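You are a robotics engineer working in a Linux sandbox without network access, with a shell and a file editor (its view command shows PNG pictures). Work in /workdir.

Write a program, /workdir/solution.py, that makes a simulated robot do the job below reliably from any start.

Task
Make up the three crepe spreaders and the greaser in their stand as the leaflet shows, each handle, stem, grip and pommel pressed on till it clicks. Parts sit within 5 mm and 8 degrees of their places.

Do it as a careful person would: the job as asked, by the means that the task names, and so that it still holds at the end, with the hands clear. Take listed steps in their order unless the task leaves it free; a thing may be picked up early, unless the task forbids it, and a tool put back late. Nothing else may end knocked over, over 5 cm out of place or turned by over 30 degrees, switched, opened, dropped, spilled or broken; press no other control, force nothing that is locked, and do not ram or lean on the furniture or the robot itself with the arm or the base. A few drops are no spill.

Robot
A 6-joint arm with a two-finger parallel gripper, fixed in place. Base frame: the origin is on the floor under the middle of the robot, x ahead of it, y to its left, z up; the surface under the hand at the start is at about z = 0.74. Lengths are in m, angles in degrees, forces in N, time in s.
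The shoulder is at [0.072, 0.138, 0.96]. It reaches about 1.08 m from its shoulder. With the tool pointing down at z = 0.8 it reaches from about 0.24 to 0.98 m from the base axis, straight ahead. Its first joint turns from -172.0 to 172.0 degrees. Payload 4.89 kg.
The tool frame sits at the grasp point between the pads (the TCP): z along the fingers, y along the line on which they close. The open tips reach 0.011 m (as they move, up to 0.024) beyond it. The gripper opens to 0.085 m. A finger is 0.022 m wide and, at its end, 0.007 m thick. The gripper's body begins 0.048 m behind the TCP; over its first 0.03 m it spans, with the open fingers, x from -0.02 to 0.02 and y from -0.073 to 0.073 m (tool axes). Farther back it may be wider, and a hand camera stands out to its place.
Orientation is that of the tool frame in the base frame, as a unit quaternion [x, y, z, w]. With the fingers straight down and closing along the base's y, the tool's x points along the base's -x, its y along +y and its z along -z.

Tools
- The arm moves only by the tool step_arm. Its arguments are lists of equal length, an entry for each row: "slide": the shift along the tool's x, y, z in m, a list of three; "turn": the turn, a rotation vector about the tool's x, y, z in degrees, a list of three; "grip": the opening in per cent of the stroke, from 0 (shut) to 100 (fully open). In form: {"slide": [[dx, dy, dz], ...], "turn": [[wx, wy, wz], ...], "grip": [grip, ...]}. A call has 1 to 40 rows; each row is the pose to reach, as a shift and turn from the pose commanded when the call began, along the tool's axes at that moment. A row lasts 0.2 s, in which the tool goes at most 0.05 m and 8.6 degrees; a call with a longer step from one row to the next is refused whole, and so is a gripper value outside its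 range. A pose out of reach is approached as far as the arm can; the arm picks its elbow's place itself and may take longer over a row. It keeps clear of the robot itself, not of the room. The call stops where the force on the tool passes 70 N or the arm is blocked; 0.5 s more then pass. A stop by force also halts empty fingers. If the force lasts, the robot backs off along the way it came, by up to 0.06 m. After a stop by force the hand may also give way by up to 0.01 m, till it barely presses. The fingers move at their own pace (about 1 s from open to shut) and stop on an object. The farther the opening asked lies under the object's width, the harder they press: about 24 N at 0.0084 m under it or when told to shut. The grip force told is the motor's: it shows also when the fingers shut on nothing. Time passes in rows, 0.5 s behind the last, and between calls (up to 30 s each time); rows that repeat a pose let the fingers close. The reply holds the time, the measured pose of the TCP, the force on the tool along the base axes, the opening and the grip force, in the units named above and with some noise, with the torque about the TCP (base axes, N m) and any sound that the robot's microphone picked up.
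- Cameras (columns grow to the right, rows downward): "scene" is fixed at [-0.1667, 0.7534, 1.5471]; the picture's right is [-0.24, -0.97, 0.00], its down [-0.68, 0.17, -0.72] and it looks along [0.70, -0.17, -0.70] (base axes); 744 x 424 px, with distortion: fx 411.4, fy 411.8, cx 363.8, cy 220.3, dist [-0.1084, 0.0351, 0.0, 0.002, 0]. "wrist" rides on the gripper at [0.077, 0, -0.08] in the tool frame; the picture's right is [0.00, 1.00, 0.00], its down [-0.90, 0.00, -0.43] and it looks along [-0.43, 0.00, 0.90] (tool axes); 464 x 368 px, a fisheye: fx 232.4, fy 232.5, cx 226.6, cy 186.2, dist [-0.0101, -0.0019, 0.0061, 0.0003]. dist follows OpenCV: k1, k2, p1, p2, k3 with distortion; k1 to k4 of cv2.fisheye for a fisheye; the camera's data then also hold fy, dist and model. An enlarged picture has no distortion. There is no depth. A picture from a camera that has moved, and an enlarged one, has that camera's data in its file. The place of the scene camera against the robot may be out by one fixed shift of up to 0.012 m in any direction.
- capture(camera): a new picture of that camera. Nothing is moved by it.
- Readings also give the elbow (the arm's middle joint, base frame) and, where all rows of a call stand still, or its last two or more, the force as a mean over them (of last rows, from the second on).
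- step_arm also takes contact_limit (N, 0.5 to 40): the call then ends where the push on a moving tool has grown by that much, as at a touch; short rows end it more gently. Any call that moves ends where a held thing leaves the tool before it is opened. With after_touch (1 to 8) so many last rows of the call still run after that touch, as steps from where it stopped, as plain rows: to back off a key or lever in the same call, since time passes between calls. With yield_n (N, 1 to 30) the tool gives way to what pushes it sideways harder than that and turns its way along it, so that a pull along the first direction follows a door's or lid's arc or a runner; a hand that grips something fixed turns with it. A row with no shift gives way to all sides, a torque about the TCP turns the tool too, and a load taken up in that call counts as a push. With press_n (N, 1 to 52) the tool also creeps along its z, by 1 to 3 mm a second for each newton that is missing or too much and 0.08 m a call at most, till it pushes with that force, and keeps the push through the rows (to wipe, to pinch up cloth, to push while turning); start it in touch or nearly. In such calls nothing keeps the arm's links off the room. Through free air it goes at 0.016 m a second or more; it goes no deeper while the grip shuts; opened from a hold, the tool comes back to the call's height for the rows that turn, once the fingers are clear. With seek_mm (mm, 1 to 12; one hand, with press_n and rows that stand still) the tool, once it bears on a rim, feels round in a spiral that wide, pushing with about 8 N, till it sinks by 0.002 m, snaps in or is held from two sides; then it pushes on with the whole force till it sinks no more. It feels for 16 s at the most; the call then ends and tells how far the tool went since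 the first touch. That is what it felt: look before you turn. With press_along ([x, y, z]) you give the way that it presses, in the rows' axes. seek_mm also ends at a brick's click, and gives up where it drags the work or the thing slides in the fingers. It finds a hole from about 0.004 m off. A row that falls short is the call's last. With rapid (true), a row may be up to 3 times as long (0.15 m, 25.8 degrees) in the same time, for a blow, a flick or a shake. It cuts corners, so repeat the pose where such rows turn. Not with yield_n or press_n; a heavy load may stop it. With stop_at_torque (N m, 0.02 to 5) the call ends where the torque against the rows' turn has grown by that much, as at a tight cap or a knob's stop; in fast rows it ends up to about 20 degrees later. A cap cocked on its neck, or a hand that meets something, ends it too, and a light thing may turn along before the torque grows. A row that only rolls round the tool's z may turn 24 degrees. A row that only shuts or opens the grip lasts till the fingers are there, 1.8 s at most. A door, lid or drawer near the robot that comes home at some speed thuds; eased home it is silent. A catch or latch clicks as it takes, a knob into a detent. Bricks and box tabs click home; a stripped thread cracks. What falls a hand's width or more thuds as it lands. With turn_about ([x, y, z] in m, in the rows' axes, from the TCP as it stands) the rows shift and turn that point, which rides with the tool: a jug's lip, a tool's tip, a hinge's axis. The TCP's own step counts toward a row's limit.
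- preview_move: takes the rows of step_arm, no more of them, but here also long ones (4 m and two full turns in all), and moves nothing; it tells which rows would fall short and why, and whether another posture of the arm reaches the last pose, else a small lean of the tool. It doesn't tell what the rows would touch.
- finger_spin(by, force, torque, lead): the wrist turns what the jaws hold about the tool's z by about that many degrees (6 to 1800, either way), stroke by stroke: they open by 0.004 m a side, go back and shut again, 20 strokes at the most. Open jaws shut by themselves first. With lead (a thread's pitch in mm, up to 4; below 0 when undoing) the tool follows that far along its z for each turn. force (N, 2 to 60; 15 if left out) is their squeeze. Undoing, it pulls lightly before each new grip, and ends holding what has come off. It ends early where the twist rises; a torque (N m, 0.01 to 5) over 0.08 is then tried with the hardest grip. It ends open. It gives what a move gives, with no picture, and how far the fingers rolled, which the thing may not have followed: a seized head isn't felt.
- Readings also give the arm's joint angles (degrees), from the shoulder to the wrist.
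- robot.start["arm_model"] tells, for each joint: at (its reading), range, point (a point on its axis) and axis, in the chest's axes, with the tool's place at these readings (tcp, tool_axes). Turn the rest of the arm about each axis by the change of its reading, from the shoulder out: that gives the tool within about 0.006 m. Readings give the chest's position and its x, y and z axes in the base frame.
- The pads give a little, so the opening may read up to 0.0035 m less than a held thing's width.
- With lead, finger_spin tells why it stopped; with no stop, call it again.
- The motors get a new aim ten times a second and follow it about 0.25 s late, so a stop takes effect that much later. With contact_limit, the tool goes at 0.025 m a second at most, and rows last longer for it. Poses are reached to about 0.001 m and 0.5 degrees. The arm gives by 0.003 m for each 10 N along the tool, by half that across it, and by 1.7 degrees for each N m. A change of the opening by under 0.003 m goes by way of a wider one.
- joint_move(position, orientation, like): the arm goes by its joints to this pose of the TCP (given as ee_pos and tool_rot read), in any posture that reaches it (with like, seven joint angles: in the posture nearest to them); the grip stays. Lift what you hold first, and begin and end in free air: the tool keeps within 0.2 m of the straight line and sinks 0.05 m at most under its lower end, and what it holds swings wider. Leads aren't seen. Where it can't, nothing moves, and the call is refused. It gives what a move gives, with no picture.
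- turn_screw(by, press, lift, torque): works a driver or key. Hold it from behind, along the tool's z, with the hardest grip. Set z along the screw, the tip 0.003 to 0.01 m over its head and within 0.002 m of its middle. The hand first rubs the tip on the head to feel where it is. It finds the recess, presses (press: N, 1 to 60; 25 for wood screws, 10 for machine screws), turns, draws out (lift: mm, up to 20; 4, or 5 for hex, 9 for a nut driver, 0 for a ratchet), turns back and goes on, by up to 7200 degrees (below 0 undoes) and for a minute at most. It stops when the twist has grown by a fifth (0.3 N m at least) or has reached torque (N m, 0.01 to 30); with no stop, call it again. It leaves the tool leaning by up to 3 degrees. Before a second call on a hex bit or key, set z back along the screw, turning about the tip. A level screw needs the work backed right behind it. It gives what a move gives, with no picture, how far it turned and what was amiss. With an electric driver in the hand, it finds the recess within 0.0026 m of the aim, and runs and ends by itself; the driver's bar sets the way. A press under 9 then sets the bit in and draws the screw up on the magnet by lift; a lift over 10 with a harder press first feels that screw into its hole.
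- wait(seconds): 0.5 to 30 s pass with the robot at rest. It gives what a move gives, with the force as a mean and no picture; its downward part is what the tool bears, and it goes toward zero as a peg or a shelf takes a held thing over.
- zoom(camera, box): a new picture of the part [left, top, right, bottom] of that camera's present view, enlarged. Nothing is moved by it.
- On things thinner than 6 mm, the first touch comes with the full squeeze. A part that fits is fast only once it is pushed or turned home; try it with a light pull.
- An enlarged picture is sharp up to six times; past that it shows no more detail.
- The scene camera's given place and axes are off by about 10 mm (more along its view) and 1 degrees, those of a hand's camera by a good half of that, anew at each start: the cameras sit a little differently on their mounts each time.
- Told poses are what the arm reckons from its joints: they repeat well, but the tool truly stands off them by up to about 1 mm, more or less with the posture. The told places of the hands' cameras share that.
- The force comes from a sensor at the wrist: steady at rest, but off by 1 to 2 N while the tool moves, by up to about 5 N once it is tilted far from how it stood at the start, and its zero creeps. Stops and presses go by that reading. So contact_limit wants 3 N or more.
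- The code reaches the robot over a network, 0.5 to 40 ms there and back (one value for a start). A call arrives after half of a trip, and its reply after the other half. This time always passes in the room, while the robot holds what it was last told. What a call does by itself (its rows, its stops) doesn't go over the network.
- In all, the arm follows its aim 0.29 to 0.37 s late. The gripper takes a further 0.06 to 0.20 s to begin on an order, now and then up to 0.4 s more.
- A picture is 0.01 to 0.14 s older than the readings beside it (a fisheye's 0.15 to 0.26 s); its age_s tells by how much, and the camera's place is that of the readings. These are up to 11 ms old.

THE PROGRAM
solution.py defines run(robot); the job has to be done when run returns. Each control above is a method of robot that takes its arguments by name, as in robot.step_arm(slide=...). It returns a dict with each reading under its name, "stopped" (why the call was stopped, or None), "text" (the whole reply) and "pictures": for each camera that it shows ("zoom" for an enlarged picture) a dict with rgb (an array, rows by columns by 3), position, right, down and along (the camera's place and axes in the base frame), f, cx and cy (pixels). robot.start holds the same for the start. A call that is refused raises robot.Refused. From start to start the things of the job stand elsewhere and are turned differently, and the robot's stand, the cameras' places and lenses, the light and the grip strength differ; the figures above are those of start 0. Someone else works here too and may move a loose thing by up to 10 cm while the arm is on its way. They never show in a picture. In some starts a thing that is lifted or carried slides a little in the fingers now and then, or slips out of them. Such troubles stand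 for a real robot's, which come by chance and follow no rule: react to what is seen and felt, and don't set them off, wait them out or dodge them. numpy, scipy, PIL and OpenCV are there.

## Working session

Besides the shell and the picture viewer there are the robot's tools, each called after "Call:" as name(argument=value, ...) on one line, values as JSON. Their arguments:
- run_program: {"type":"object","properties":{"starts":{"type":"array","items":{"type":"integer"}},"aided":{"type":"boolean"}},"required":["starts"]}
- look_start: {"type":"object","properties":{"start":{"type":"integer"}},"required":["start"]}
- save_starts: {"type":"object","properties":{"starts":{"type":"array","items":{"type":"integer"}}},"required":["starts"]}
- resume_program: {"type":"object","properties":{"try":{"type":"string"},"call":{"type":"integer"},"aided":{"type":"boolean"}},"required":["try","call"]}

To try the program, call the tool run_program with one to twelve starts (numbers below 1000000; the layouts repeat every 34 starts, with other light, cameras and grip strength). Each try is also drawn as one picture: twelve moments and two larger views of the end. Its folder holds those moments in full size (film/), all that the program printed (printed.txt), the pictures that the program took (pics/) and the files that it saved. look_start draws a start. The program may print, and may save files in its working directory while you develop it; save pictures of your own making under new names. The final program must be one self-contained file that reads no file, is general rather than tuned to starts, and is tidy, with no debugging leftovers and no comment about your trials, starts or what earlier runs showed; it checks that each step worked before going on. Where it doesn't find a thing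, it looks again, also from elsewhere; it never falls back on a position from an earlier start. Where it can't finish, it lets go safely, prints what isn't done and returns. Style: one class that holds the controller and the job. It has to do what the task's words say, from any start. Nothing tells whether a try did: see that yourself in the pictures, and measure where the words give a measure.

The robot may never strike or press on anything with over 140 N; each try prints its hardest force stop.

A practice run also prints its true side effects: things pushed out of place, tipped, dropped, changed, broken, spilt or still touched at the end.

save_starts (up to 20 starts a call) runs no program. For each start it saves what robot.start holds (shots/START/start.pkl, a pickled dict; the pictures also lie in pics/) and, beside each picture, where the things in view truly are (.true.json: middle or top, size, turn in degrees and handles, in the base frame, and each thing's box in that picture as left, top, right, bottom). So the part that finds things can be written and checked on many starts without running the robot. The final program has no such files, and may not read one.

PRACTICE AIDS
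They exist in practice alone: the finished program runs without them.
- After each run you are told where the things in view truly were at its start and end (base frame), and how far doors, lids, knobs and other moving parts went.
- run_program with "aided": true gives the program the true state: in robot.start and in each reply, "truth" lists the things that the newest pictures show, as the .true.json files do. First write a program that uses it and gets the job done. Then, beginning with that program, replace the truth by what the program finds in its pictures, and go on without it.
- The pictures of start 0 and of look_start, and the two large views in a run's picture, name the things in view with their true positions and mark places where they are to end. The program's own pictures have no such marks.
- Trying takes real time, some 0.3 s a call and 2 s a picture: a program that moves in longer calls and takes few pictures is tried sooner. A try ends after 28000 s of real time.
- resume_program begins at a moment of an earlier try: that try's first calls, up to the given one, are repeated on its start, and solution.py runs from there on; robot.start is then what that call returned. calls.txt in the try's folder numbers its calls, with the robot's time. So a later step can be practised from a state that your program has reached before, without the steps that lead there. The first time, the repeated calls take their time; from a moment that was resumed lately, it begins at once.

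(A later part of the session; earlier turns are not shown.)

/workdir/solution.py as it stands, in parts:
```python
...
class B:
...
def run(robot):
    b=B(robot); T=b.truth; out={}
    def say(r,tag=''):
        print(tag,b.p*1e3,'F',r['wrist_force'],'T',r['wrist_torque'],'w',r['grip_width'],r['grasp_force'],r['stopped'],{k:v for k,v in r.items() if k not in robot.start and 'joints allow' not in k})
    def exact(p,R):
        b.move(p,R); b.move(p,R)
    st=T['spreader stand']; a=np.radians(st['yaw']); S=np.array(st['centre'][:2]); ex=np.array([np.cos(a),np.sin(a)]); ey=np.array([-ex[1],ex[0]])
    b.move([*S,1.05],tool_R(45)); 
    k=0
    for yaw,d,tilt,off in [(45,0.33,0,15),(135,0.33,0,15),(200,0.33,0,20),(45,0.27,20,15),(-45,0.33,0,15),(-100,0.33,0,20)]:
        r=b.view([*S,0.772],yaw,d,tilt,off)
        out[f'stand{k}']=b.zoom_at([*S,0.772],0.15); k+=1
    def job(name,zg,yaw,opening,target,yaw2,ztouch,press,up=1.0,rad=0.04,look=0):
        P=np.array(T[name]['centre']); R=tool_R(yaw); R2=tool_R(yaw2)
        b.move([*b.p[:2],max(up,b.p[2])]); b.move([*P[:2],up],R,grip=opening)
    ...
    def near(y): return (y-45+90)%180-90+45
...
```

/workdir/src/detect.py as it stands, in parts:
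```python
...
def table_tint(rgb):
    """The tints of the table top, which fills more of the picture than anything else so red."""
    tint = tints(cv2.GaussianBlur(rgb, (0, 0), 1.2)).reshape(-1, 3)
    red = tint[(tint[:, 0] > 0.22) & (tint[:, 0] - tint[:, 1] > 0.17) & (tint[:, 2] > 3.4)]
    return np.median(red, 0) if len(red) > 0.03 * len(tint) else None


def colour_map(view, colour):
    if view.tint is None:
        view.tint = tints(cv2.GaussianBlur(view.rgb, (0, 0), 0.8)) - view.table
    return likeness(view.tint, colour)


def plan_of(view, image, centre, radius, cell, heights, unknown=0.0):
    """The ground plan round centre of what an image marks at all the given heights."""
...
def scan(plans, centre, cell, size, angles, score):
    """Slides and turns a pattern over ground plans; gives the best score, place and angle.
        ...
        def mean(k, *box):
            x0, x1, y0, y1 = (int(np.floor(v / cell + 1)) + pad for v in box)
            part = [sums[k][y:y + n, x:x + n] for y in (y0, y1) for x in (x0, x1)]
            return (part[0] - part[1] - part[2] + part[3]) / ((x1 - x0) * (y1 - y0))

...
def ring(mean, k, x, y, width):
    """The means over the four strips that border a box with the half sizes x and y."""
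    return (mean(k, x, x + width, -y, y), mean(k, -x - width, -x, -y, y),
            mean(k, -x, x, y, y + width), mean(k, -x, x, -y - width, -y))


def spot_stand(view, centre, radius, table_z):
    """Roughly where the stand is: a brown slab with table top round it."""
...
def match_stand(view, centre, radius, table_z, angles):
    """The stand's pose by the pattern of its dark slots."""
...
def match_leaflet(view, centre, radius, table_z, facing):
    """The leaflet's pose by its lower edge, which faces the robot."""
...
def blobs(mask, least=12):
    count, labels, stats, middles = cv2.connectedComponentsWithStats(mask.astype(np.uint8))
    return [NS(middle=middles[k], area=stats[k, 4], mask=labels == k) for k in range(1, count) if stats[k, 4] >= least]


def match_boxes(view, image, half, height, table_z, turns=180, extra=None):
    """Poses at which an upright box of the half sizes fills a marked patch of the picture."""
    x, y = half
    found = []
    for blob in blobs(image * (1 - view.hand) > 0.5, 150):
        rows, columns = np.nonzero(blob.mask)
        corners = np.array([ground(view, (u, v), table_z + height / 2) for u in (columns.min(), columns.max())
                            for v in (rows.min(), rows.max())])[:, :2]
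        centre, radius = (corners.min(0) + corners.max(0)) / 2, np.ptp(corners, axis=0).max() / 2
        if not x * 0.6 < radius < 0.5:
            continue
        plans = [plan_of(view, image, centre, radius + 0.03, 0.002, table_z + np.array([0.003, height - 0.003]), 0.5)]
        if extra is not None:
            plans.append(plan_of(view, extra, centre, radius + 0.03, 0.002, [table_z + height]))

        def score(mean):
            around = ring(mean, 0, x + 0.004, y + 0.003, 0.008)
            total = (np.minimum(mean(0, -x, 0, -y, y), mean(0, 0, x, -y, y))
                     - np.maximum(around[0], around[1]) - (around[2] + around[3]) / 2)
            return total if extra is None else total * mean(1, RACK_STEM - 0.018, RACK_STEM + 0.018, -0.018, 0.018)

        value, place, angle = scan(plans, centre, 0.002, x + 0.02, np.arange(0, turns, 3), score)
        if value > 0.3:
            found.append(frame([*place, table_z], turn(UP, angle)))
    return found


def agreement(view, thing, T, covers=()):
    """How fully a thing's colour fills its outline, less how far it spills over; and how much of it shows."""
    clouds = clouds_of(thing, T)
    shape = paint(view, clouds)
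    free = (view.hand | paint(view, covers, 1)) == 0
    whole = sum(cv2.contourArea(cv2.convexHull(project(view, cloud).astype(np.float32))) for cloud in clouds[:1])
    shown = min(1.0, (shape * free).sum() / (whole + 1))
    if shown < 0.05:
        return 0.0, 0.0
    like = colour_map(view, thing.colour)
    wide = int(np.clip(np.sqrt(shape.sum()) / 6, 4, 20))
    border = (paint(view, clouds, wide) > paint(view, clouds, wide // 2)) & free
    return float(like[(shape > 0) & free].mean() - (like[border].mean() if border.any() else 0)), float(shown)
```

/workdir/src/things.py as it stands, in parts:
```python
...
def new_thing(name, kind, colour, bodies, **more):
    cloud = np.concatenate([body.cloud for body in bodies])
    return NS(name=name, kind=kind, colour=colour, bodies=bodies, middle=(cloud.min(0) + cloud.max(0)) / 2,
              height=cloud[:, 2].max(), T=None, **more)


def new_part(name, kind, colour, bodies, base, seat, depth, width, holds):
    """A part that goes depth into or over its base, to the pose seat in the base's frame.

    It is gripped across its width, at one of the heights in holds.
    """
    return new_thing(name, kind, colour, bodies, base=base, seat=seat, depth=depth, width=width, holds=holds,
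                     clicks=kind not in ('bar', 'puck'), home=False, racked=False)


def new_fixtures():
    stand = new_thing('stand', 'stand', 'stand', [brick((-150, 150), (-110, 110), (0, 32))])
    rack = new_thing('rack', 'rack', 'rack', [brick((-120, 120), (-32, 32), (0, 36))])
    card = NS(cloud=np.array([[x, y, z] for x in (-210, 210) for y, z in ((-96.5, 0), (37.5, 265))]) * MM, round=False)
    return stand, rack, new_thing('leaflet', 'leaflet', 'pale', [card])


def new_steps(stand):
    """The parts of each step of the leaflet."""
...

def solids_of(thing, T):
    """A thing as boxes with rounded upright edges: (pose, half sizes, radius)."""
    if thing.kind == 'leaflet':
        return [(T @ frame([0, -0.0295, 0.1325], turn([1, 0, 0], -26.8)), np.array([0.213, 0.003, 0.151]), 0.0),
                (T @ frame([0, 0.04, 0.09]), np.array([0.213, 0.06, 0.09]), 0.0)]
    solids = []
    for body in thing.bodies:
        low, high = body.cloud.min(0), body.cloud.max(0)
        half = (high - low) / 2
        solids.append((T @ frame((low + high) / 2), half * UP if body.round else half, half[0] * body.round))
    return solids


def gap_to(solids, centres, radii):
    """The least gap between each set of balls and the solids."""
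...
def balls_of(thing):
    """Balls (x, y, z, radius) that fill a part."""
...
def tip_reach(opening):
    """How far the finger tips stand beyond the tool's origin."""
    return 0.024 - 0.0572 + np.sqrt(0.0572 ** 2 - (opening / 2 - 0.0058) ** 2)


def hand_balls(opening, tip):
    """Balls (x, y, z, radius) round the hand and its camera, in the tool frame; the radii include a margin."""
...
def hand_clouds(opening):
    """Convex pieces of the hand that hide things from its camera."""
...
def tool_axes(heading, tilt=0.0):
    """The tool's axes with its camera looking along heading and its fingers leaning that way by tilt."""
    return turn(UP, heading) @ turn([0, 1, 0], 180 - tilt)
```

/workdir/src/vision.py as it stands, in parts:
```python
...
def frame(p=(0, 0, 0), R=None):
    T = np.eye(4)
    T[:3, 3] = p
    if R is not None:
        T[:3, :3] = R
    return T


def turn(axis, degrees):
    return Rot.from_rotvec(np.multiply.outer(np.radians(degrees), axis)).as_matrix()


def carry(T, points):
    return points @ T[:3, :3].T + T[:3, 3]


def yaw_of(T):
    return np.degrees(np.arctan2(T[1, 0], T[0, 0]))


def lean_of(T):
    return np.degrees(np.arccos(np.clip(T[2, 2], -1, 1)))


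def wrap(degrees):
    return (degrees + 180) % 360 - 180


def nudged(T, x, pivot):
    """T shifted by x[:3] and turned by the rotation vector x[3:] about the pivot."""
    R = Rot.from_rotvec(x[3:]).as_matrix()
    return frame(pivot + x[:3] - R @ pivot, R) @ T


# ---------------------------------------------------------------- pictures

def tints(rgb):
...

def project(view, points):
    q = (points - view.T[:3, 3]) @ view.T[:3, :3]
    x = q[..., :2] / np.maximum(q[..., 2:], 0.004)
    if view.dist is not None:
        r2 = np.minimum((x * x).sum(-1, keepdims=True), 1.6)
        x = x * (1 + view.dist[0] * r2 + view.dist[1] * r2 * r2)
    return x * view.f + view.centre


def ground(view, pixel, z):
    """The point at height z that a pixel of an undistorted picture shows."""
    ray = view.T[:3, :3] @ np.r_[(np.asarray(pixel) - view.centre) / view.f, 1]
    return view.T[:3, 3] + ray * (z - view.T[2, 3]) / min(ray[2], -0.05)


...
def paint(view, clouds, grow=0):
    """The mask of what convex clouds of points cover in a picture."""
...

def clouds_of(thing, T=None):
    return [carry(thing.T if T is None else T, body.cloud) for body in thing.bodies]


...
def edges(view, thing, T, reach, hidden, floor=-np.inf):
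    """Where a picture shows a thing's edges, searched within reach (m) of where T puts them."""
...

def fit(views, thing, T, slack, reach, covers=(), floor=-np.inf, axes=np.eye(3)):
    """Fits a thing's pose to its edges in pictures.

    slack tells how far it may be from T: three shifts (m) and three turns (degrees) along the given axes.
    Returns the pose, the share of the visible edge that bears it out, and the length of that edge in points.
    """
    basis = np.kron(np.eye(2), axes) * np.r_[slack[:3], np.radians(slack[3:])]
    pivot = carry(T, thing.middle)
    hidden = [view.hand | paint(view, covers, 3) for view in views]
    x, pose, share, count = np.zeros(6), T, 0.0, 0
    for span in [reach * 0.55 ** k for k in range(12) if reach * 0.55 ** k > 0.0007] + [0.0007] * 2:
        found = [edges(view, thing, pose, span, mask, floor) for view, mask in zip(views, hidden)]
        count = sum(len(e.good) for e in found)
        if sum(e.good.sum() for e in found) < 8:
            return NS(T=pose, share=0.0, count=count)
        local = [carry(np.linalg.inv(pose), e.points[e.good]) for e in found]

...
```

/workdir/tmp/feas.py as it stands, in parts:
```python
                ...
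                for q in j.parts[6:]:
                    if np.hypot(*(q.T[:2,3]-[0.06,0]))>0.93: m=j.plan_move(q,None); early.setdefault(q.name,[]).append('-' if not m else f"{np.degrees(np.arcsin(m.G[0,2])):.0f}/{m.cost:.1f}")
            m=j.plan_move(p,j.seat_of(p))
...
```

View /workdir/tmp/a.png

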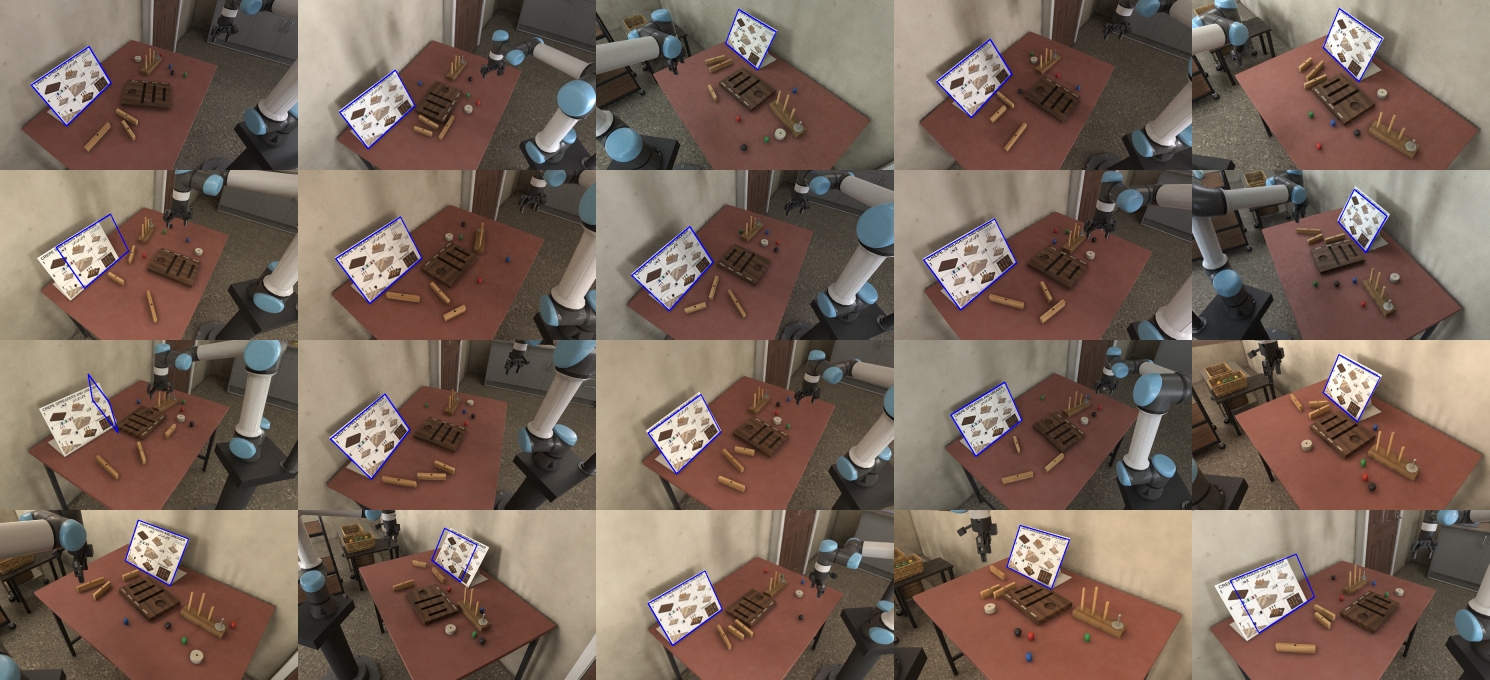

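```bash
cd /workdir; python -c "
import pickle,numpy as np
d=pickle.load(open('shots/5/start.pkl','rb'))
for k,v in d.items():
    if k=='pictures':
        for c,p in v.items(): print(c,{a:b for a,b in p.items() if a!='rgb'})
    else: print(k,str(v)[:900])
v=pickle.load(open('runs/006_start14/views.pkl','rb'))
for k in ['stand1','blue grip held']: print({a:b for a,b in v[k].items() if a!='rgb'})
for s in range(20):
    d=pickle.load(open(f'shots/{s}/start.pkl','rb')); print(s,d['ee_pos'],d['chest position'],d['chest axes'][0], round(d['pictures']['wrist']['f'],1),d['pictures']['wrist']['rgb'].shape)
"; ls runs/006_start14; tail -5 runs/006_start14/calls.txt
```

```text
stopped None
text time: 0.0
ee_pos: [0.3952, 0.4281, 1.0991]
tool_rot: [0.0, 1.0, 0.001, 0.001]
wrist_force: [0.0, 0.0, 0.0]
wrist_torque: [0.0, 0.0, 0.0]
grip_width: 0.0852
grasp_force: 0.0
joint angles: [37.6, 4.9, 0.0, 91.3, 96.4, 89.9, 37.6]
elbow: [0.085, 0.0281, 1.3829]
chest position: [0.0001, 0.0, 0.9601]
chest axes: [[1.0, 0.0004, 0.0], [-0.0004, 1.0, 0.0], [0.0, 0.0, 1.0]]
time 0.0
ee_pos [0.3952, 0.4281, 1.0991]
tool_rot [0.0, 1.0, 0.001, 0.001]
wrist_force [0.0, 0.0, 0.0]
wrist_torque [0.0, 0.0, 0.0]
grip_width 0.0852
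grasp_force 0.0
joint angles [37.6, 4.9, 0.0, 91.3, 96.4, 89.9, 37.6]
elbow [0.085, 0.0281, 1.3829]
chest position [0.0001, 0.0, 0.9601]
chest axes [[1.0, 0.0004, 0.0], [-0.0004, 1.0, 0.0], [0.0, 0.0, 1.0]]
scene {'position': array([-0.2788,  0.7387,  1.5978]), 'right': array([-0.2151, -0.9766,  0.    ]), 'down': array([-0.6935,  0.1528, -0.7041]), 'along': array([ 0.6876, -0.1515, -0.7101]), 'f': 419.6, 'cx': 363.8, 'cy': 220.3, 'fy': 420.0, 'dist': array([-0.1084,  0.0351,  0.    ,  0.002 ,  0.    ]), 'model': 'radial', 'age_s': 0.032}
wrist {'position': array([0.318 , 0.4275, 1.1788]), 'right': array([-4.0e-04,  1.0e+00,  2.3e-03]), 'down': array([ 9.027e-01, -6.000e-04,  4.302e-01]), 'along': array([ 0.4302,  0.0023, -0.9027]), 'f': 232.4, 'cx': 226.6, 'cy': 186.2, 'fy': 232.5, 'dist': array([-0.0101, -0.0019,  0.0061,  0.0003]), 'model': 'fisheye', 'age_s': 0.163}
arm_model {'at': [37.61, 4.92, 0.0, 91.32, 96.38, 89.92, 37.63], 'range': [[-170.0, 170.0], [-95.0, 112.0], [0.0, 0.0], [2.0, 164.0], [-66.0, 273.0], [-170.0, 170.0], [-175.0, 175.0]], 'point': [[0.06, 0.0, 0.0], [-0.0242, 0.1093, 0.0], [-0.0242, 0.1093, 0.0], [0.0846, 0.0278, 0.4234], [0.3933, 0.2656, 0.3808], [0.3158, 0.3662, 0.3808], [0.3952, 0.4275, 0.2811]], 'axis': [[0.0, 0.0, 1.0], [-0.6102, 0.7922, 0.0], [0.0, 0.0, 0.0], [-0.6102, 0.7922, 0.0], [0.6102, -0.7922, 0.0], [-0.7922, -0.6102, -0.0024], [0.001, 0.0025, -1.0]], 'slides': [False, False, False, False, False, False, False], 'tcp': [0.3953, 0.4278, 0.139], 'tool_axes': [[-1.0, 0.0004, -0.001], [0.0004, 1.0, 0.0025], [0.001, 0.0025, -1.0]]}
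{'position': array([0.594 , 0.4527, 1.0966]), 'right': array([-0.7073, -0.7069, -0.0032]), 'down': array([-0.6389,  0.6371,  0.4312]), 'along': array([-0.3028,  0.3071, -0.9022]), 'f': 377.5, 'cx': 232.0, 'cy': 376.7, 'age_s': 0.211, 'tcp': array([0.5396, 0.507 , 1.0167]), 'R': array([[ 7.06757824e-01, -7.07447500e-01,  3.37841215e-03],
       [-7.07455496e-01, -7.06751827e-01,  2.92862355e-03],
       [ 3.15851550e-04, -4.45990385e-03, -9.99990005e-01]]), 'q': [35.5, 28.0, 0.0, 73.3, 101.5, 89.9, -99.5]}
{'position': array([0.1725, 0.7136, 1.0829]), 'right': array([-0.7078,  0.7064,  0.0077]), 'down': array([0.6416, 0.6382, 0.4256]), 'along': array([ 0.2957,  0.3062, -0.9049]), 'f': 829.6, 'cx': 234.4, 'cy': 4.3, 'age_s': 0.202, 'tcp': array([0.2261, 0.7678, 1.0027]), 'R': array([[-0.70674564, -0.70742431, -0.00783821],
       [-0.7074603 ,  0.70674564,  0.00324443],
       [ 0.00324443,  0.00783821, -0.99996402]]), 'q': [67.8, 41.8, 0.0, 52.8, 94.6, 89.5, 22.8]}
0 [0.5524, 0.093, 1.0842] [0.0001, -0.0, 0.9602] [1.0, 0.0004, 0.0] 232.4 (368, 464, 3)
1 [0.5062, 0.2205, 1.046] [-0.0, -0.0001, 0.9599] [1.0, 0.0, 0.0] 232.4 (368, 464, 3)
2 [0.1261, 0.4365, 1.0042] [-0.0001, 0.0001, 0.9598] [1.0, 0.0, 0.0] 232.4 (368, 464, 3)
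3 [0.6133, 0.111, 1.1059] [-0.0001, -0.0002, 0.9601] [1.0, 0.0004, 0.0] 232.4 (368, 464, 3)
4 [0.1386, 0.5316, 1.029] [0.0001, -0.0002, 0.9599] [1.0, 0.0, 0.0] 232.4 (368, 464, 3)
5 [0.3952, 0.4281, 1.0991] [0.0001, 0.0, 0.9601] [1.0, 0.0004, 0.0] 232.4 (368, 464, 3)
6 [0.6384, 0.021, 1.0584] [0.0001, -0.0, 0.9602] [1.0, 0.0004, 0.0] 232.4 (368, 464, 3)
7 [0.6018, 0.0901, 1.0719] [0.0001, 0.0, 0.9601] [1.0, 0.0004, 0.0] 232.4 (368, 464, 3)
8 [0.5135, 0.2244, 1.0064] [0.0002, 0.0, 0.96] [1.0, 0.0, 0.0] 232.4 (368, 464, 3)
9 [0.1819, 0.5239, 1.0417] [0.0001, 0.0001, 0.96] [1.0, 0.0, 0.0] 232.4 (368, 464, 3)
10 [0.3834, 0.4239, 1.0055] [-0.0, -0.0002, 0.96] [1.0, 0.0, 0.0] 232.4 (368, 464, 3)
11 [0.5533, -0.0881, 1.101] [-0.0001, -0.0001, 0.9599] [1.0, 0.0004, 0.0] 232.4 (368, 464, 3)
12 [0.452, 0.2041, 1.031] [0.0, 0.0001, 0.96] [1.0, 0.0, 0.0] 232.4 (368, 464, 3)
13 [0.6257, 0.127, 1.008] [-0.0001, 0.0001, 0.9598] [1.0, 0.0004, 0.0] 232.4 (368, 464, 3)
14 [0.2613, 0.4572, 1.0995] [-0.0001, -0.0, 0.96] [1.0, 0.0, 0.0] 232.4 (368, 464, 3)
15 [0.263, 0.4018, 1.0562] [-0.0003, -0.0, 0.96] [1.0, 0.0, 0.0] 232.4 (368, 464, 3)
16 [0.3341, 0.401, 1.0623] [-0.0, -0.0, 0.9601] [1.0, 0.0004, 0.0] 232.4 (368, 464, 3)
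17 [0.4544, -0.1267, 1.0489] [0.0001, 0.0001, 0.9601] [1.0, 0.0002, 0.0] 232.4 (368, 464, 3)
18 [0.4147, 0.3716, 1.0638] [-0.0002, 0.0, 0.9599] [1.0, 0.0, 0.0] 232.4 (368, 464, 3)
19 [0.5704, 0.1201, 1.0273] [0.0001, -0.0, 0.9598] [1.0, 0.0004, 0.0] 232.4 (368, 464, 3)
calls.txt
film
film.png
pics
printed.txt
solution.py
views.pkl
231 293.0 s step_arm
232 294.1 s step_arm
233 294.1 s zoom
234 295.4 s step_arm
235 295.5 s zoom
```

```bash
cd /workdir; cat > src/head.py <<'EOF'
"""Makes up three crepe spreaders and a greaser in their stand, in the order of the leaflet."""
from itertools import permutations
from types import SimpleNamespace as NS

import cv2
import numpy as np
from scipy.ndimage import gaussian_filter1d
from scipy.optimize import least_squares
from scipy.spatial.transform import Rotation as Rot

MM = 0.001
UP = np.array([0.0, 0.0, 1.0])

# The stand, in its own frame: (x, bar length) of each slot, the well, and their heights.
SLOTS = ((-0.112, 0.12), (-0.045, 0.15), (0.022, 0.18))
WELL_X, SEAT_Y = 0.098, 0.006
STAND_TOP, SLOT_FLOOR, WELL_FLOOR = 0.032, 0.014, 0.021

# The drilled block that holds the handles and the stem: x of its holes, and the height of the parts' feet.
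RACK_HOLES, RACK_FLOOR = (-0.0902, -0.0316, 0.0261), 0.008
RACK_STEM, RACK_STEM_FLOOR = 0.088, 0.02

# Spans of the three tints of each colour, relative to the table top.
COLOURS = {
    'table': ((-0.07, 0.14), (-0.09, 0.09), (-1.2, 0.6)),
    'stand': ((-0.32, -0.05), (-0.02, 0.27), (-2.5, -0.1)),
    'wood': ((-0.36, 0.06), (0.16, 0.7), (-0.12, 2)),
    'rack': ((-0.3, 0.06), (0.2, 0.7), (-0.8, 2)),
    'red': ((0.25, 2), (-0.3, 0.3), (-2, 2)),
    'green': ((-2, -0.55), (0.1, 1.2), (-2, 2)),
    'blue': ((-2, -0.45), (-2, -0.33), (-2, 2)),
    'black': ((-0.6, -0.17), (-0.35, 0.02), (-3, -0.15)),
    'pale': ((-0.55, -0.22), (-0.2, 0.14), (-0.15, 2)),
    'steel': ((-0.6, -0.14), (-0.25, 0.14), (-0.7, 2)),
}

STROKE = 0.085           # the gripper's widest opening
LEAST_BEND = 12          # degrees that the elbow keeps from straight
PAD_DEPTH = 0.014        # from the finger tips to the point of the pads that holds a part
FINGER_GAP = 0.016       # how much wider than a part the fingers open
HOVER = 0.05             # how far over a grasp or a seat the hand stops to look
TILTS = (0, 8, -8, 16, -16, 24, -24, 32, -32, 39, -39, 45, -45, 51, -51, 57, -57, 63, -63)


EOF
python - <<'EOF'
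import re
s=open('/workdir/src/vision.py').read()
s=s.replace('''# ---------------------------------------------------------------- pictures
''','''def between(A, B, shares):
    """Poses on the straight way from A to B."""
    w = Rot.from_matrix(B[:3, :3] @ A[:3, :3].T).as_rotvec()
    return [nudged(A, np.r_[B[:3, 3] - A[:3, 3], w] * share, A[:3, 3]) for share in shares]


def apart(A, B):
    """The distance and the angle between two poses."""
    return np.linalg.norm(B[:3, 3] - A[:3, 3]), np.degrees(Rot.from_matrix(B[:3, :3] @ A[:3, :3].T).magnitude())


def raised(T, height):
    return frame(UP * height) @ T


# ---------------------------------------------------------------- pictures
''')
s=s.replace('''def clouds_of(thing, T=None):
    return [carry(thing.T if T is None else T, body.cloud) for body in thing.bodies]
''','''def clouds_of(thing, T=None, floor=-np.inf):
    """The corners of a thing's convex pieces, as far as they stand out of what it is sunk in."""
    clouds = [carry(thing.T if T is None else T, body.cloud) for body in thing.bodies]
    return [np.maximum(cloud, [-np.inf, -np.inf, floor]) for cloud in clouds if cloud[:, 2].max() > floor + 0.001]
''')
s=s.replace('''def fit(views, thing, T, slack, reach, covers=(), floor=-np.inf, axes=np.eye(3)):
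    """Fits a thing's pose to its edges in pictures.

    slack tells how far it may be from T: three shifts (m) and three turns (degrees) along the given axes.
''','''def fit(views, thing, T, slack, reach, covers=(), floor=-np.inf, about=None):
    """Fits a thing's pose to its edges in pictures.

    slack tells how far it may be from T: three shifts (m) and three turns (degrees) in the frame about.
''')
s=s.replace('''    basis = np.kron(np.eye(2), axes) * np.r_[slack[:3], np.radians(slack[3:])]
    pivot = carry(T, thing.middle)
''','''    about = frame(carry(T, thing.middle)) if about is None else about
    basis = np.kron(np.eye(2), about[:3, :3]) * np.r_[slack[:3], np.radians(slack[3:])]
    pivot = about[:3, 3]
''')
open('/workdir/src/vision.py','w').write(s.rstrip('\n')+'\n\n\n')

s=open('/workdir/src/things.py').read()
s=s.replace("height=cloud[:, 2].max(), T=None, **more)","height=cloud[:, 2].max(), T=None, on=None, home=False, **more)")
s=s.replace("clicks=kind not in ('bar', 'puck'), home=False, racked=False)","clicks=kind not in ('bar', 'puck'))")
s=s.replace('''                (T @ frame([0, 0.04, 0.09]), np.array([0.213, 0.06, 0.09]), 0.0)]''','''                (T @ frame([0, 0.04, 0.09]), np.array([0.213, 0.06, 0.09]), 0.0),
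                (T @ frame([0, 0.3, 0.5]), np.array([0.45, 0.19, 0.5]), 0.0)]''')
s=s.replace('''    """A thing as boxes with rounded upright edges: (pose, half sizes, radius)."""''','''    """A thing as boxes with rounded upright edges: (pose, half sizes, radius). The leaflet brings the wall along."""''')
open('/workdir/src/things.py','w').write(s.rstrip('\n')+'\n\n\n')

s=open('/workdir/src/detect.py').read()
a=s.index('def match_boxes'); b=s.index('def agreement')
s=s[:a]+'''def match_box(view, image, thing, centre, radius, floor):
    """The pose near centre at which an upright box best fills a marked patch of the picture, or None."""
    x, y, height = thing.bodies[0].cloud.max(0)
    plans = [plan_of(view, image, centre, radius + x, 0.002, floor + np.array([0.003, height - 0.003]), 0.5)]

    def score(mean):
        around = ring(mean, 0, x + 0.004, y + 0.003, 0.008)
        return (np.minimum(mean(0, -x, 0, -y, y), mean(0, 0, x, -y, y))
                - np.maximum(around[0], around[1]) - (around[2] + around[3]) / 2)

    value, place, angle = scan(plans, centre, 0.002, x + 0.02, np.arange(0, 180, 3), score)
    return frame([*place, floor], turn(UP, angle)) if value > 0.3 else None


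def agreement(view, thing, T, covers=(), floor=-np.inf):
    """How fully a thing's colour fills its outline, less how far it spills over; and how much of it shows."""
    clouds = clouds_of(thing, T, floor)
    shape = paint(view, clouds)
    free = (view.hand | paint(view, covers, 1)) == 0
    whole = max(cv2.contourArea(cv2.convexHull(project(view, cloud).astype(np.float32))) for cloud in clouds)
    shown = min(1.0, (shape * free).sum() / (whole + 1))
    if shown < 0.05:
        return 0.0, 0.0
    like = colour_map(view, thing.colour)
    wide = int(np.clip(np.sqrt(shape.sum()) / 6, 4, 20))
    border = (paint(view, clouds, wide) > paint(view, clouds, wide // 2)) & free
    return float(like[(shape > 0) & free].mean() - (like[border].mean() if border.any() else 0)), float(shown)


'''
open('/workdir/src/detect.py','w').write(s)
EOF
cat > src/job0.py <<'EOF'
# ---------------------------------------------------------------- the controller and the job

class Job:
    def __init__(self, robot):
        self.robot = robot
        self.arm = self.measure_arm()
        self.stand, self.rack, self.leaflet = new_fixtures()
        self.steps = new_steps(self.stand)
        self.parts = sum(self.steps, [])
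        self.things = [self.stand, self.rack, self.leaflet] + self.parts
        self.table_z = 0.74
        self.unexplored = [(frame([0, 0, self.table_z]), np.array([2, 2, 0.27]), 0.0)]
        self.daring = 0.0
        self.held = self.hold = None
        self.opening = STROKE
        self.clicks = 0
        self.note(robot.start)
        self.fisheye = robot.start['pictures']['wrist']
        self.lens = np.linalg.inv(self.T) @ place_of(self.fisheye)
        self.mount = np.eye(4)
        self.table = None
        self.overviews = []

    # ------------------------------------------------------------ moving

    def note(self, reply):
        self.T = frame(reply['ee_pos'], Rot.from_quat(reply['tool_rot']).as_matrix())
        self.width = reply['grip_width']
        self.clicks += str(reply.get('heard')).count('snap')
        return reply

    def follow(self, poses, **options):
        """Takes the tool through close poses; tells whether it got to the last one without a stop."""
        poses = np.array(poses)
        while len(poses):
            rows = np.linalg.inv(self.T) @ poses[:40]
            turns = Rot.from_matrix(rows[:, :3, :3]).as_rotvec(degrees=True)
            count = int((np.maximum.accumulate(np.linalg.norm(turns, axis=1)) < 150).sum())
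            reply = self.note(self.robot.step_arm(slide=rows[:count, :3, 3].tolist(), turn=turns[:count].tolist(),
                                                  grip=[100 * self.opening / STROKE] * count, **options))
            if reply['stopped']:
                return False
            poses = poses[count:]
        return True

    def slide(self, goal, step=0.02, **options):
        far, angle = apart(self.T, goal)
        count = int(max(far / step, angle / 4)) + 1
        return self.follow(between(self.T, goal, np.arange(1, count + 1) / count), **options)

    def settle(self, goal):
        """Goes straight to a near pose, and corrects what the motors leave over."""
        for _ in range(4):
            far, angle = apart(self.T, goal)
            if (far < 0.0003 and angle < 0.15) or not self.slide(goal):
                break

    def fingers(self, opening):
        self.opening = opening
        self.follow([self.T])

    def course(self, goal, height):
        """Rows from here up to a height, round the first joint and down to the goal."""
        ends = np.stack([self.T, goal])
        x, y, z = (ends[:, :3, 3] - self.arm.pivot * [1, 1, 0]).T
        azimuth = np.degrees(np.arctan2(y, x))
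        first, last = np.c_[azimuth, np.hypot(x, y), z, np.einsum('nij,nj->ni', turn(UP, -azimuth), ends[:, :3, 2]),
                            self.roll_of(ends, self.posture(ends[:, :3, 3], ends[:, :3, 2]))]
        knots = [first, first.copy(), last.copy(), last]
        knots[1][2], knots[2][2] = max(height, z[0]), max(height, z[1])
        rows = []
        for a, b in zip(knots, knots[1:]):
            d = abs(b - a)
            far = np.linalg.norm([np.radians(d[0]) * max(a[1], b[1]), d[1], d[2]])
            angle = np.degrees(np.linalg.norm(d[3:6])) * 1.5 + abs(b[0] - a[0] - b[6] + a[6]) + d[0] / 3
            count = int(np.ceil(1.5 * max(far / 0.04, angle / 7) - 0.01))
            t = np.arange(1, count + 1)[:, None] / max(count, 1)
            rows.append(a + (b - a) * t * t * (3 - 2 * t))
        rows = np.concatenate(rows + [[last]])
        R = turn(UP, rows[:, 0])
        p = self.arm.pivot * [1, 1, 0] + R[:, :, 0] * rows[:, 1:2] + UP * rows[:, 2:3]
        axis = np.einsum('nij,nj->ni', R, rows[:, 3:6] / np.linalg.norm(rows[:, 3:6], axis=1)[:, None])
        for _ in range(4):
            joints = self.posture(p, axis)
            p = p - joints.out * np.maximum(joints.excess - 0.0004, 0)[:, None]
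        roll = np.radians(rows[:, 6:])
        across = np.cross(joints.fore_axis, axis) * np.sin(roll) - joints.fore_axis * np.cos(roll)
        return np.stack([frame(at, np.c_[x, np.cross(z, x), z]) for at, x, z in zip(p, across, axis)])

    def balls(self, opening=None):
        """Balls round the hand and what it holds."""
        if self.held is None:
            opening = max(self.width, opening or 0)
            return hand_balls(min(opening, STROKE), tip_reach(min(self.width, self.opening)))
        load = balls_of(self.held)
        return np.r_[hand_balls(self.held.width, tip_reach(self.held.width)),
                     np.c_[carry(self.hold, load[:, :3]), load[:, 3]]]

    def route(self, goal, opening=None):
        """The lowest course to the goal that keeps clear of everything, or None."""
        balls, solids = self.balls(opening), self.solids()
        ends = self.room(np.stack([self.T, goal]), balls, solids, False)
        best, lowest = (-0.004, None), min(self.T[2, 3], goal[2, 3])
        for height in lowest + np.arange(0, 0.45, 0.025):
            rows = self.course(goal, height)
            poses = np.concatenate([between(a, b, [0.5, 1]) for a, b in zip([self.T, *rows], rows)])
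            needed = 0.018
            for end, gap in zip((self.T, goal), ends):
                needed = np.minimum(needed, gap - 0.002 + 0.1 * np.linalg.norm(poses[:, :3, 3] - end[:3, 3], axis=1))
            spare = (self.room(poses, balls, solids, False) - needed).min()
            if spare > best[0]:
                best = (spare, rows)
            if spare >= 0:
                break
        return best[1]

    def travel(self, goal, opening=None):
        """Goes to a pose in free air; tells whether it arrived with all that it held."""
        for _ in range(3):
            rows = self.route(goal, opening)
            if rows is None:
                return False
            self.opening = self.opening if opening is None else opening
            self.follow(rows)
            if self.lost_hold():
                return False
            far, angle = apart(self.T, goal)
            if far < 0.006 and angle < 2:
                return True
        return False

    def lost_hold(self):
        """Notes that a part has slipped out of the fingers."""
        part = self.held
        if part is None or self.width > least_width(part):
            return False
        print(f'The {part.name} slipped out of the fingers.')
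        part.last_seen = carry(self.T @ self.hold, part.middle)
        part.T = self.held = None
        return True

EOF
cat > src/plan.py <<'EOF'
    # ------------------------------------------------------------ the arm's reach and room

    def measure_arm(self):
        start = self.robot.start
        model = start['arm_model']
        points, side = np.array(model['point']), np.array(model['axis'][1])
        across = (points - points[0]) @ side
        flat = points - np.outer(across, side)
        return NS(pivot=points[0] + start['chest position'], upper=np.linalg.norm(flat[3] - flat[1]),
                  fore=np.linalg.norm(flat[4] - flat[3]), upper_side=across[1], fore_side=across[3],
                  wrist_side=across[5], wrist=0.1, tool=np.linalg.norm(points[6] - model['tcp']) + 0.1,
                  roll=model['range'][6][1] - 6)

    def posture(self, p, z):
        """The arm's joints for tool places p and tool axes z; excess is how far they lie out of reach."""
        arm = self.arm
        wrist = p - arm.tool * z
        rel = wrist - arm.pivot
        pan = np.arctan2(rel[:, 1], rel[:, 0]) - np.arcsin(np.minimum(1, arm.wrist_side / np.hypot(*rel[:, :2].T)))
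        out = np.stack([np.cos(pan), np.sin(pan), 0 * pan], 1)
        side = np.cross(UP, out)
        fore_axis = np.cross(z, side)
        swing = np.linalg.norm(fore_axis, axis=1)
        fore_axis /= swing[:, None] + 1e-9
        knuckle = wrist - arm.wrist * fore_axis
        r, h = ((knuckle - arm.pivot) * out).sum(1), knuckle[:, 2] - arm.pivot[2]
        longest = (arm.upper + arm.fore) * np.cos(np.radians(LEAST_BEND / 2))
        bend = np.arccos(np.clip((r * r + h * h - arm.upper ** 2 - arm.fore ** 2) / (2 * arm.upper * arm.fore), -1, 1))
        lift = np.arctan2(r, h) - np.arctan2(arm.fore * np.sin(bend), arm.upper + arm.fore * np.cos(bend))
        elbow = arm.pivot + arm.upper * (np.sin(lift)[:, None] * out + np.cos(lift)[:, None] * UP)
        return NS(out=out, side=side, fore_axis=fore_axis, wrist=wrist, knuckle=knuckle, elbow=elbow,
                  excess=r - np.sqrt(np.maximum(longest ** 2 - h * h, 0)), cramped=(r < 0.2) | (swing < 0.35))

    def roll_of(self, poses, joints):
        x, z = poses[:, :3, 0], poses[:, :3, 2]
        return np.degrees(np.arctan2((np.cross(x, joints.fore_axis) * z).sum(1), -(joints.fore_axis * x).sum(1)))

    def room(self, poses, balls, solids, strict=True):
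        """For each tool pose the gap that hand and arm leave to the table and the solids; -1 if out of reach."""
        arm = self.arm
        j = self.posture(poses[:, :3, 3], poses[:, :3, 2])
        ok = (j.excess < 0.0005) & ~j.cramped & (abs(self.roll_of(poses, j)) < arm.roll) if strict else j.excess < 0.003
        hand = np.einsum('nij,kj->nki', poses[ok, :3, :3], balls[:, :3]) + poses[ok, None, :3, 3]
        wrist, knuckle, elbow, side, axis = (a[ok, None] for a in (j.wrist, j.knuckle, j.elbow, j.side, j.fore_axis))
        fore_end = knuckle + (arm.fore_side - arm.wrist_side) * side
        links = [(wrist, knuckle - 0.025 * axis, 5, 0.053), (knuckle, fore_end - 0.015 * side, 6, 0.053),
                 (fore_end, elbow + arm.fore_side * side, 12, 0.056), (elbow, elbow + 0.15 * side, 4, 0.075),
                 (elbow + arm.upper_side * side, arm.pivot + arm.upper_side * side, 10, 0.066)]
        limbs = np.concatenate([a + (b - a) * np.linspace(0, 1, n)[:, None] for a, b, n, _ in links], 1)
        centres = np.concatenate([hand, limbs], 1)
        radii = np.concatenate([balls[:, 3]] + [np.full(n, r) for _, _, n, r in links])
        gap = np.full(len(poses), -1.0)
        gap[ok] = np.min([gap_to(solids, centres, radii), gap_to(self.unexplored, hand, balls[:, 3]),
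                          (centres[..., 2] - radii).min(-1) - self.table_z], 0)
        return gap

    def solids(self, moved=None):
        """All that stands on the table, with the things in moved at other poses."""
        poses = [(thing, (moved or {}).get(thing.name, thing.T)) for thing in self.things if thing is not self.held]
        return [solid for thing, T in poses if T is not None for solid in solids_of(thing, T)]

    # ------------------------------------------------------------ choosing grasps

    def seat_of(self, part):
        """Where a part belongs; it stands square to the stand however its base is seen to lean."""
        seat = part.base.T @ part.seat
        return frame(seat[:3, 3], turn(UP, yaw_of(seat)))

    def grasps(self, part):
        """Tool poses in the part's frame, with what each costs."""
        deep = tip_reach(part.width) - PAD_DEPTH
        found = []
        for tilt in TILTS:
            for rank, height in enumerate(part.holds):
                for shift in (0, -0.02, 0.02) if part.kind == 'bar' else (0,):
                    G = frame([shift, 0, height], tool_axes(0, tilt)) @ frame([0, 0, -deep])
                    found.append((G, abs(tilt) / 12 + 0.2 * (tilt < 0) + 0.3 * rank + abs(shift) * 40))
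        return sorted(found, key=lambda grasp: grasp[1])

    def stance(self, part, T, G, solids):
        """The best tool pose that holds a part at T with the grasp G, and what it costs (None: there is none)."""
        spins = np.arange(0, 360, 180 if part.kind == 'bar' else 7.5)
        poses = np.stack([T @ frame(R=R) @ G for R in turn(UP, spins)])
        balls = hand_balls(part.width + FINGER_GAP, tip_reach(part.width))
        gap = self.room(poses, balls, solids)
        for rise in (HOVER / 3, HOVER * 2 / 3, HOVER):
            live = gap > -self.daring
            gap[live] = np.minimum(gap[live], self.room(raised(poses[live], rise), balls, solids))
        live = gap > -self.daring
        if not live.any():
            return None, np.inf
        poses, gap = poses[live], gap[live]
        wide = self.room(poses, balls[balls[:, 3] > 0.01], solids)
        joints = self.posture(poses[:, :3, 3], poses[:, :3, 2])
        cost = (np.maximum(0.015 - wide, 0) * 120 - np.minimum(gap, 0) * 1000
                + np.maximum(joints.excess + 0.012, 0) * 50 + abs(self.roll_of(poses, joints)) / 300)
        return poses[cost.argmin()], cost.min()

    def plan_move(self, part, start, goal):
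        """The cheapest grasp that serves both at the start and at the goal, or None."""
        here, there = self.solids({part.name: start}), self.solids({part.name: goal})
        best = None
        for G, cost in self.grasps(part):
            if best and cost >= best.cost:
                break
            pick, pick_cost = self.stance(part, start, G, here)
            if pick is None:
                continue
            put, put_cost = self.stance(part, goal, G, there)
            if put is not None and (not best or cost + pick_cost + put_cost < best.cost):
                best = NS(pick=pick, put=put, cost=cost + pick_cost + put_cost)
        return best

EOF
cat > src/see.py <<'EOF'
    # ------------------------------------------------------------ looking

    def view_of(self, picture):
        """A picture of the hand's camera, with the corrected place of that camera and a mask of the hand."""
        rgb = picture['rgb'].astype(np.float32)
        if self.table is None:
            self.table = table_tint(rgb)
        view = NS(told=place_of(picture), T=place_of(picture) @ self.mount, f=picture['f'], dist=None, rgb=rgb,
                  centre=np.array([picture['cx'], picture['cy']]), table=self.table, tint=None)
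        view.hand = paint(view, [carry(self.T, cloud) for cloud in hand_clouds(min(self.width, STROKE))], 3)
        return view

    def look(self, points, margin):
        """An enlarged picture of the hand's camera that takes in some points with a margin (m)."""
        q = carry(np.linalg.inv(self.T @ self.lens @ self.mount), np.reshape(points, (-1, 3)))
        depth = np.maximum(q[:, 2:], 0.3 * np.linalg.norm(q, axis=1)[:, None])
        low, high = ((q[:, :2] - margin) / depth).min(0), ((q[:, :2] + margin) / depth).max(0)
        spare = np.maximum(0.12 - (high - low) / 2, 0)
        low, high = np.clip(low - spare, -1.1, 0.7), np.clip(high + spare, -0.7, 1.1)
        boxes = []
        for corners in (np.array([low, high]), np.array([[low[0], high[1]], [high[0], low[1]]])):
            r = np.linalg.norm(corners, axis=1)[:, None] + 1e-9
            uv = corners / r * np.arctan(r) * self.fisheye['f'] + [self.fisheye['cx'], self.fisheye['cy']]
            boxes.append(np.clip([uv.min(0), uv.max(0)], 0, self.fisheye['rgb'].shape[1::-1]))
        box = min(boxes, key=lambda corners: np.ptp(corners, axis=0).max())
        reply = self.note(self.robot.zoom(camera='wrist', box=[int(v) for v in box.ravel()]))
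        return self.view_of(reply['pictures']['zoom'])

    def azimuth(self, point):
        return np.degrees(np.arctan2(point[1] - self.arm.pivot[1], point[0] - self.arm.pivot[0]))

    def spot(self, azimuth, radius):
        return np.r_[(self.arm.pivot + turn(UP, azimuth)[:, 0] * radius)[:2], self.table_z]

    def face(self, point, distance, headings, slopes):
        """Brings the camera to look at a point from the first free one of some sides; tells whether it got there."""
        for slope in slopes:
            for heading in headings:
                R = tool_axes(heading, slope - 12)
                pose = frame(point - tool_axes(heading, slope)[:, 2] * distance - R @ self.lens[:3, 3], R)
                if self.room(pose[None], self.balls(STROKE), self.solids())[0] > 0.015 and self.travel(pose, STROKE):
                    self.follow([self.T])
                    return True
        return False

    def floor_of(self, thing):
        """The height below which a thing is sunk in what it stands in."""
        if thing.on is None or thing.kind in ('grip', 'pommel'):
            return -np.inf
        return carry(thing.on.T, UP * thing.on.height)[2] + 0.001

    def covers(self, view, thing, T):
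        """The pieces of other things that may hide a thing in a picture."""
        foot = max(self.floor_of(thing), np.concatenate(clouds_of(thing, T))[:, 2].min())
        far = np.linalg.norm(carry(T, thing.middle)[:2] - view.T[:2, 3])
        pieces = clouds_of(self.held, self.T @ self.hold) if self.held not in (None, thing) else []
        for other in self.things:
            if other.T is not None and not any(other is skip for skip in (thing, thing.on, self.held)):
                nearer = np.linalg.norm(carry(other.T, other.middle)[:2] - view.T[:2, 3]) < far + 0.005
                for cloud in clouds_of(other, floor=self.floor_of(other)):
                    if cloud[:, 2].max() > foot + 0.002 and (nearer or cloud[:, 2].min() > foot + 0.005):
                        pieces.append(cloud)
        return pieces

    def shift(self, thing, T):
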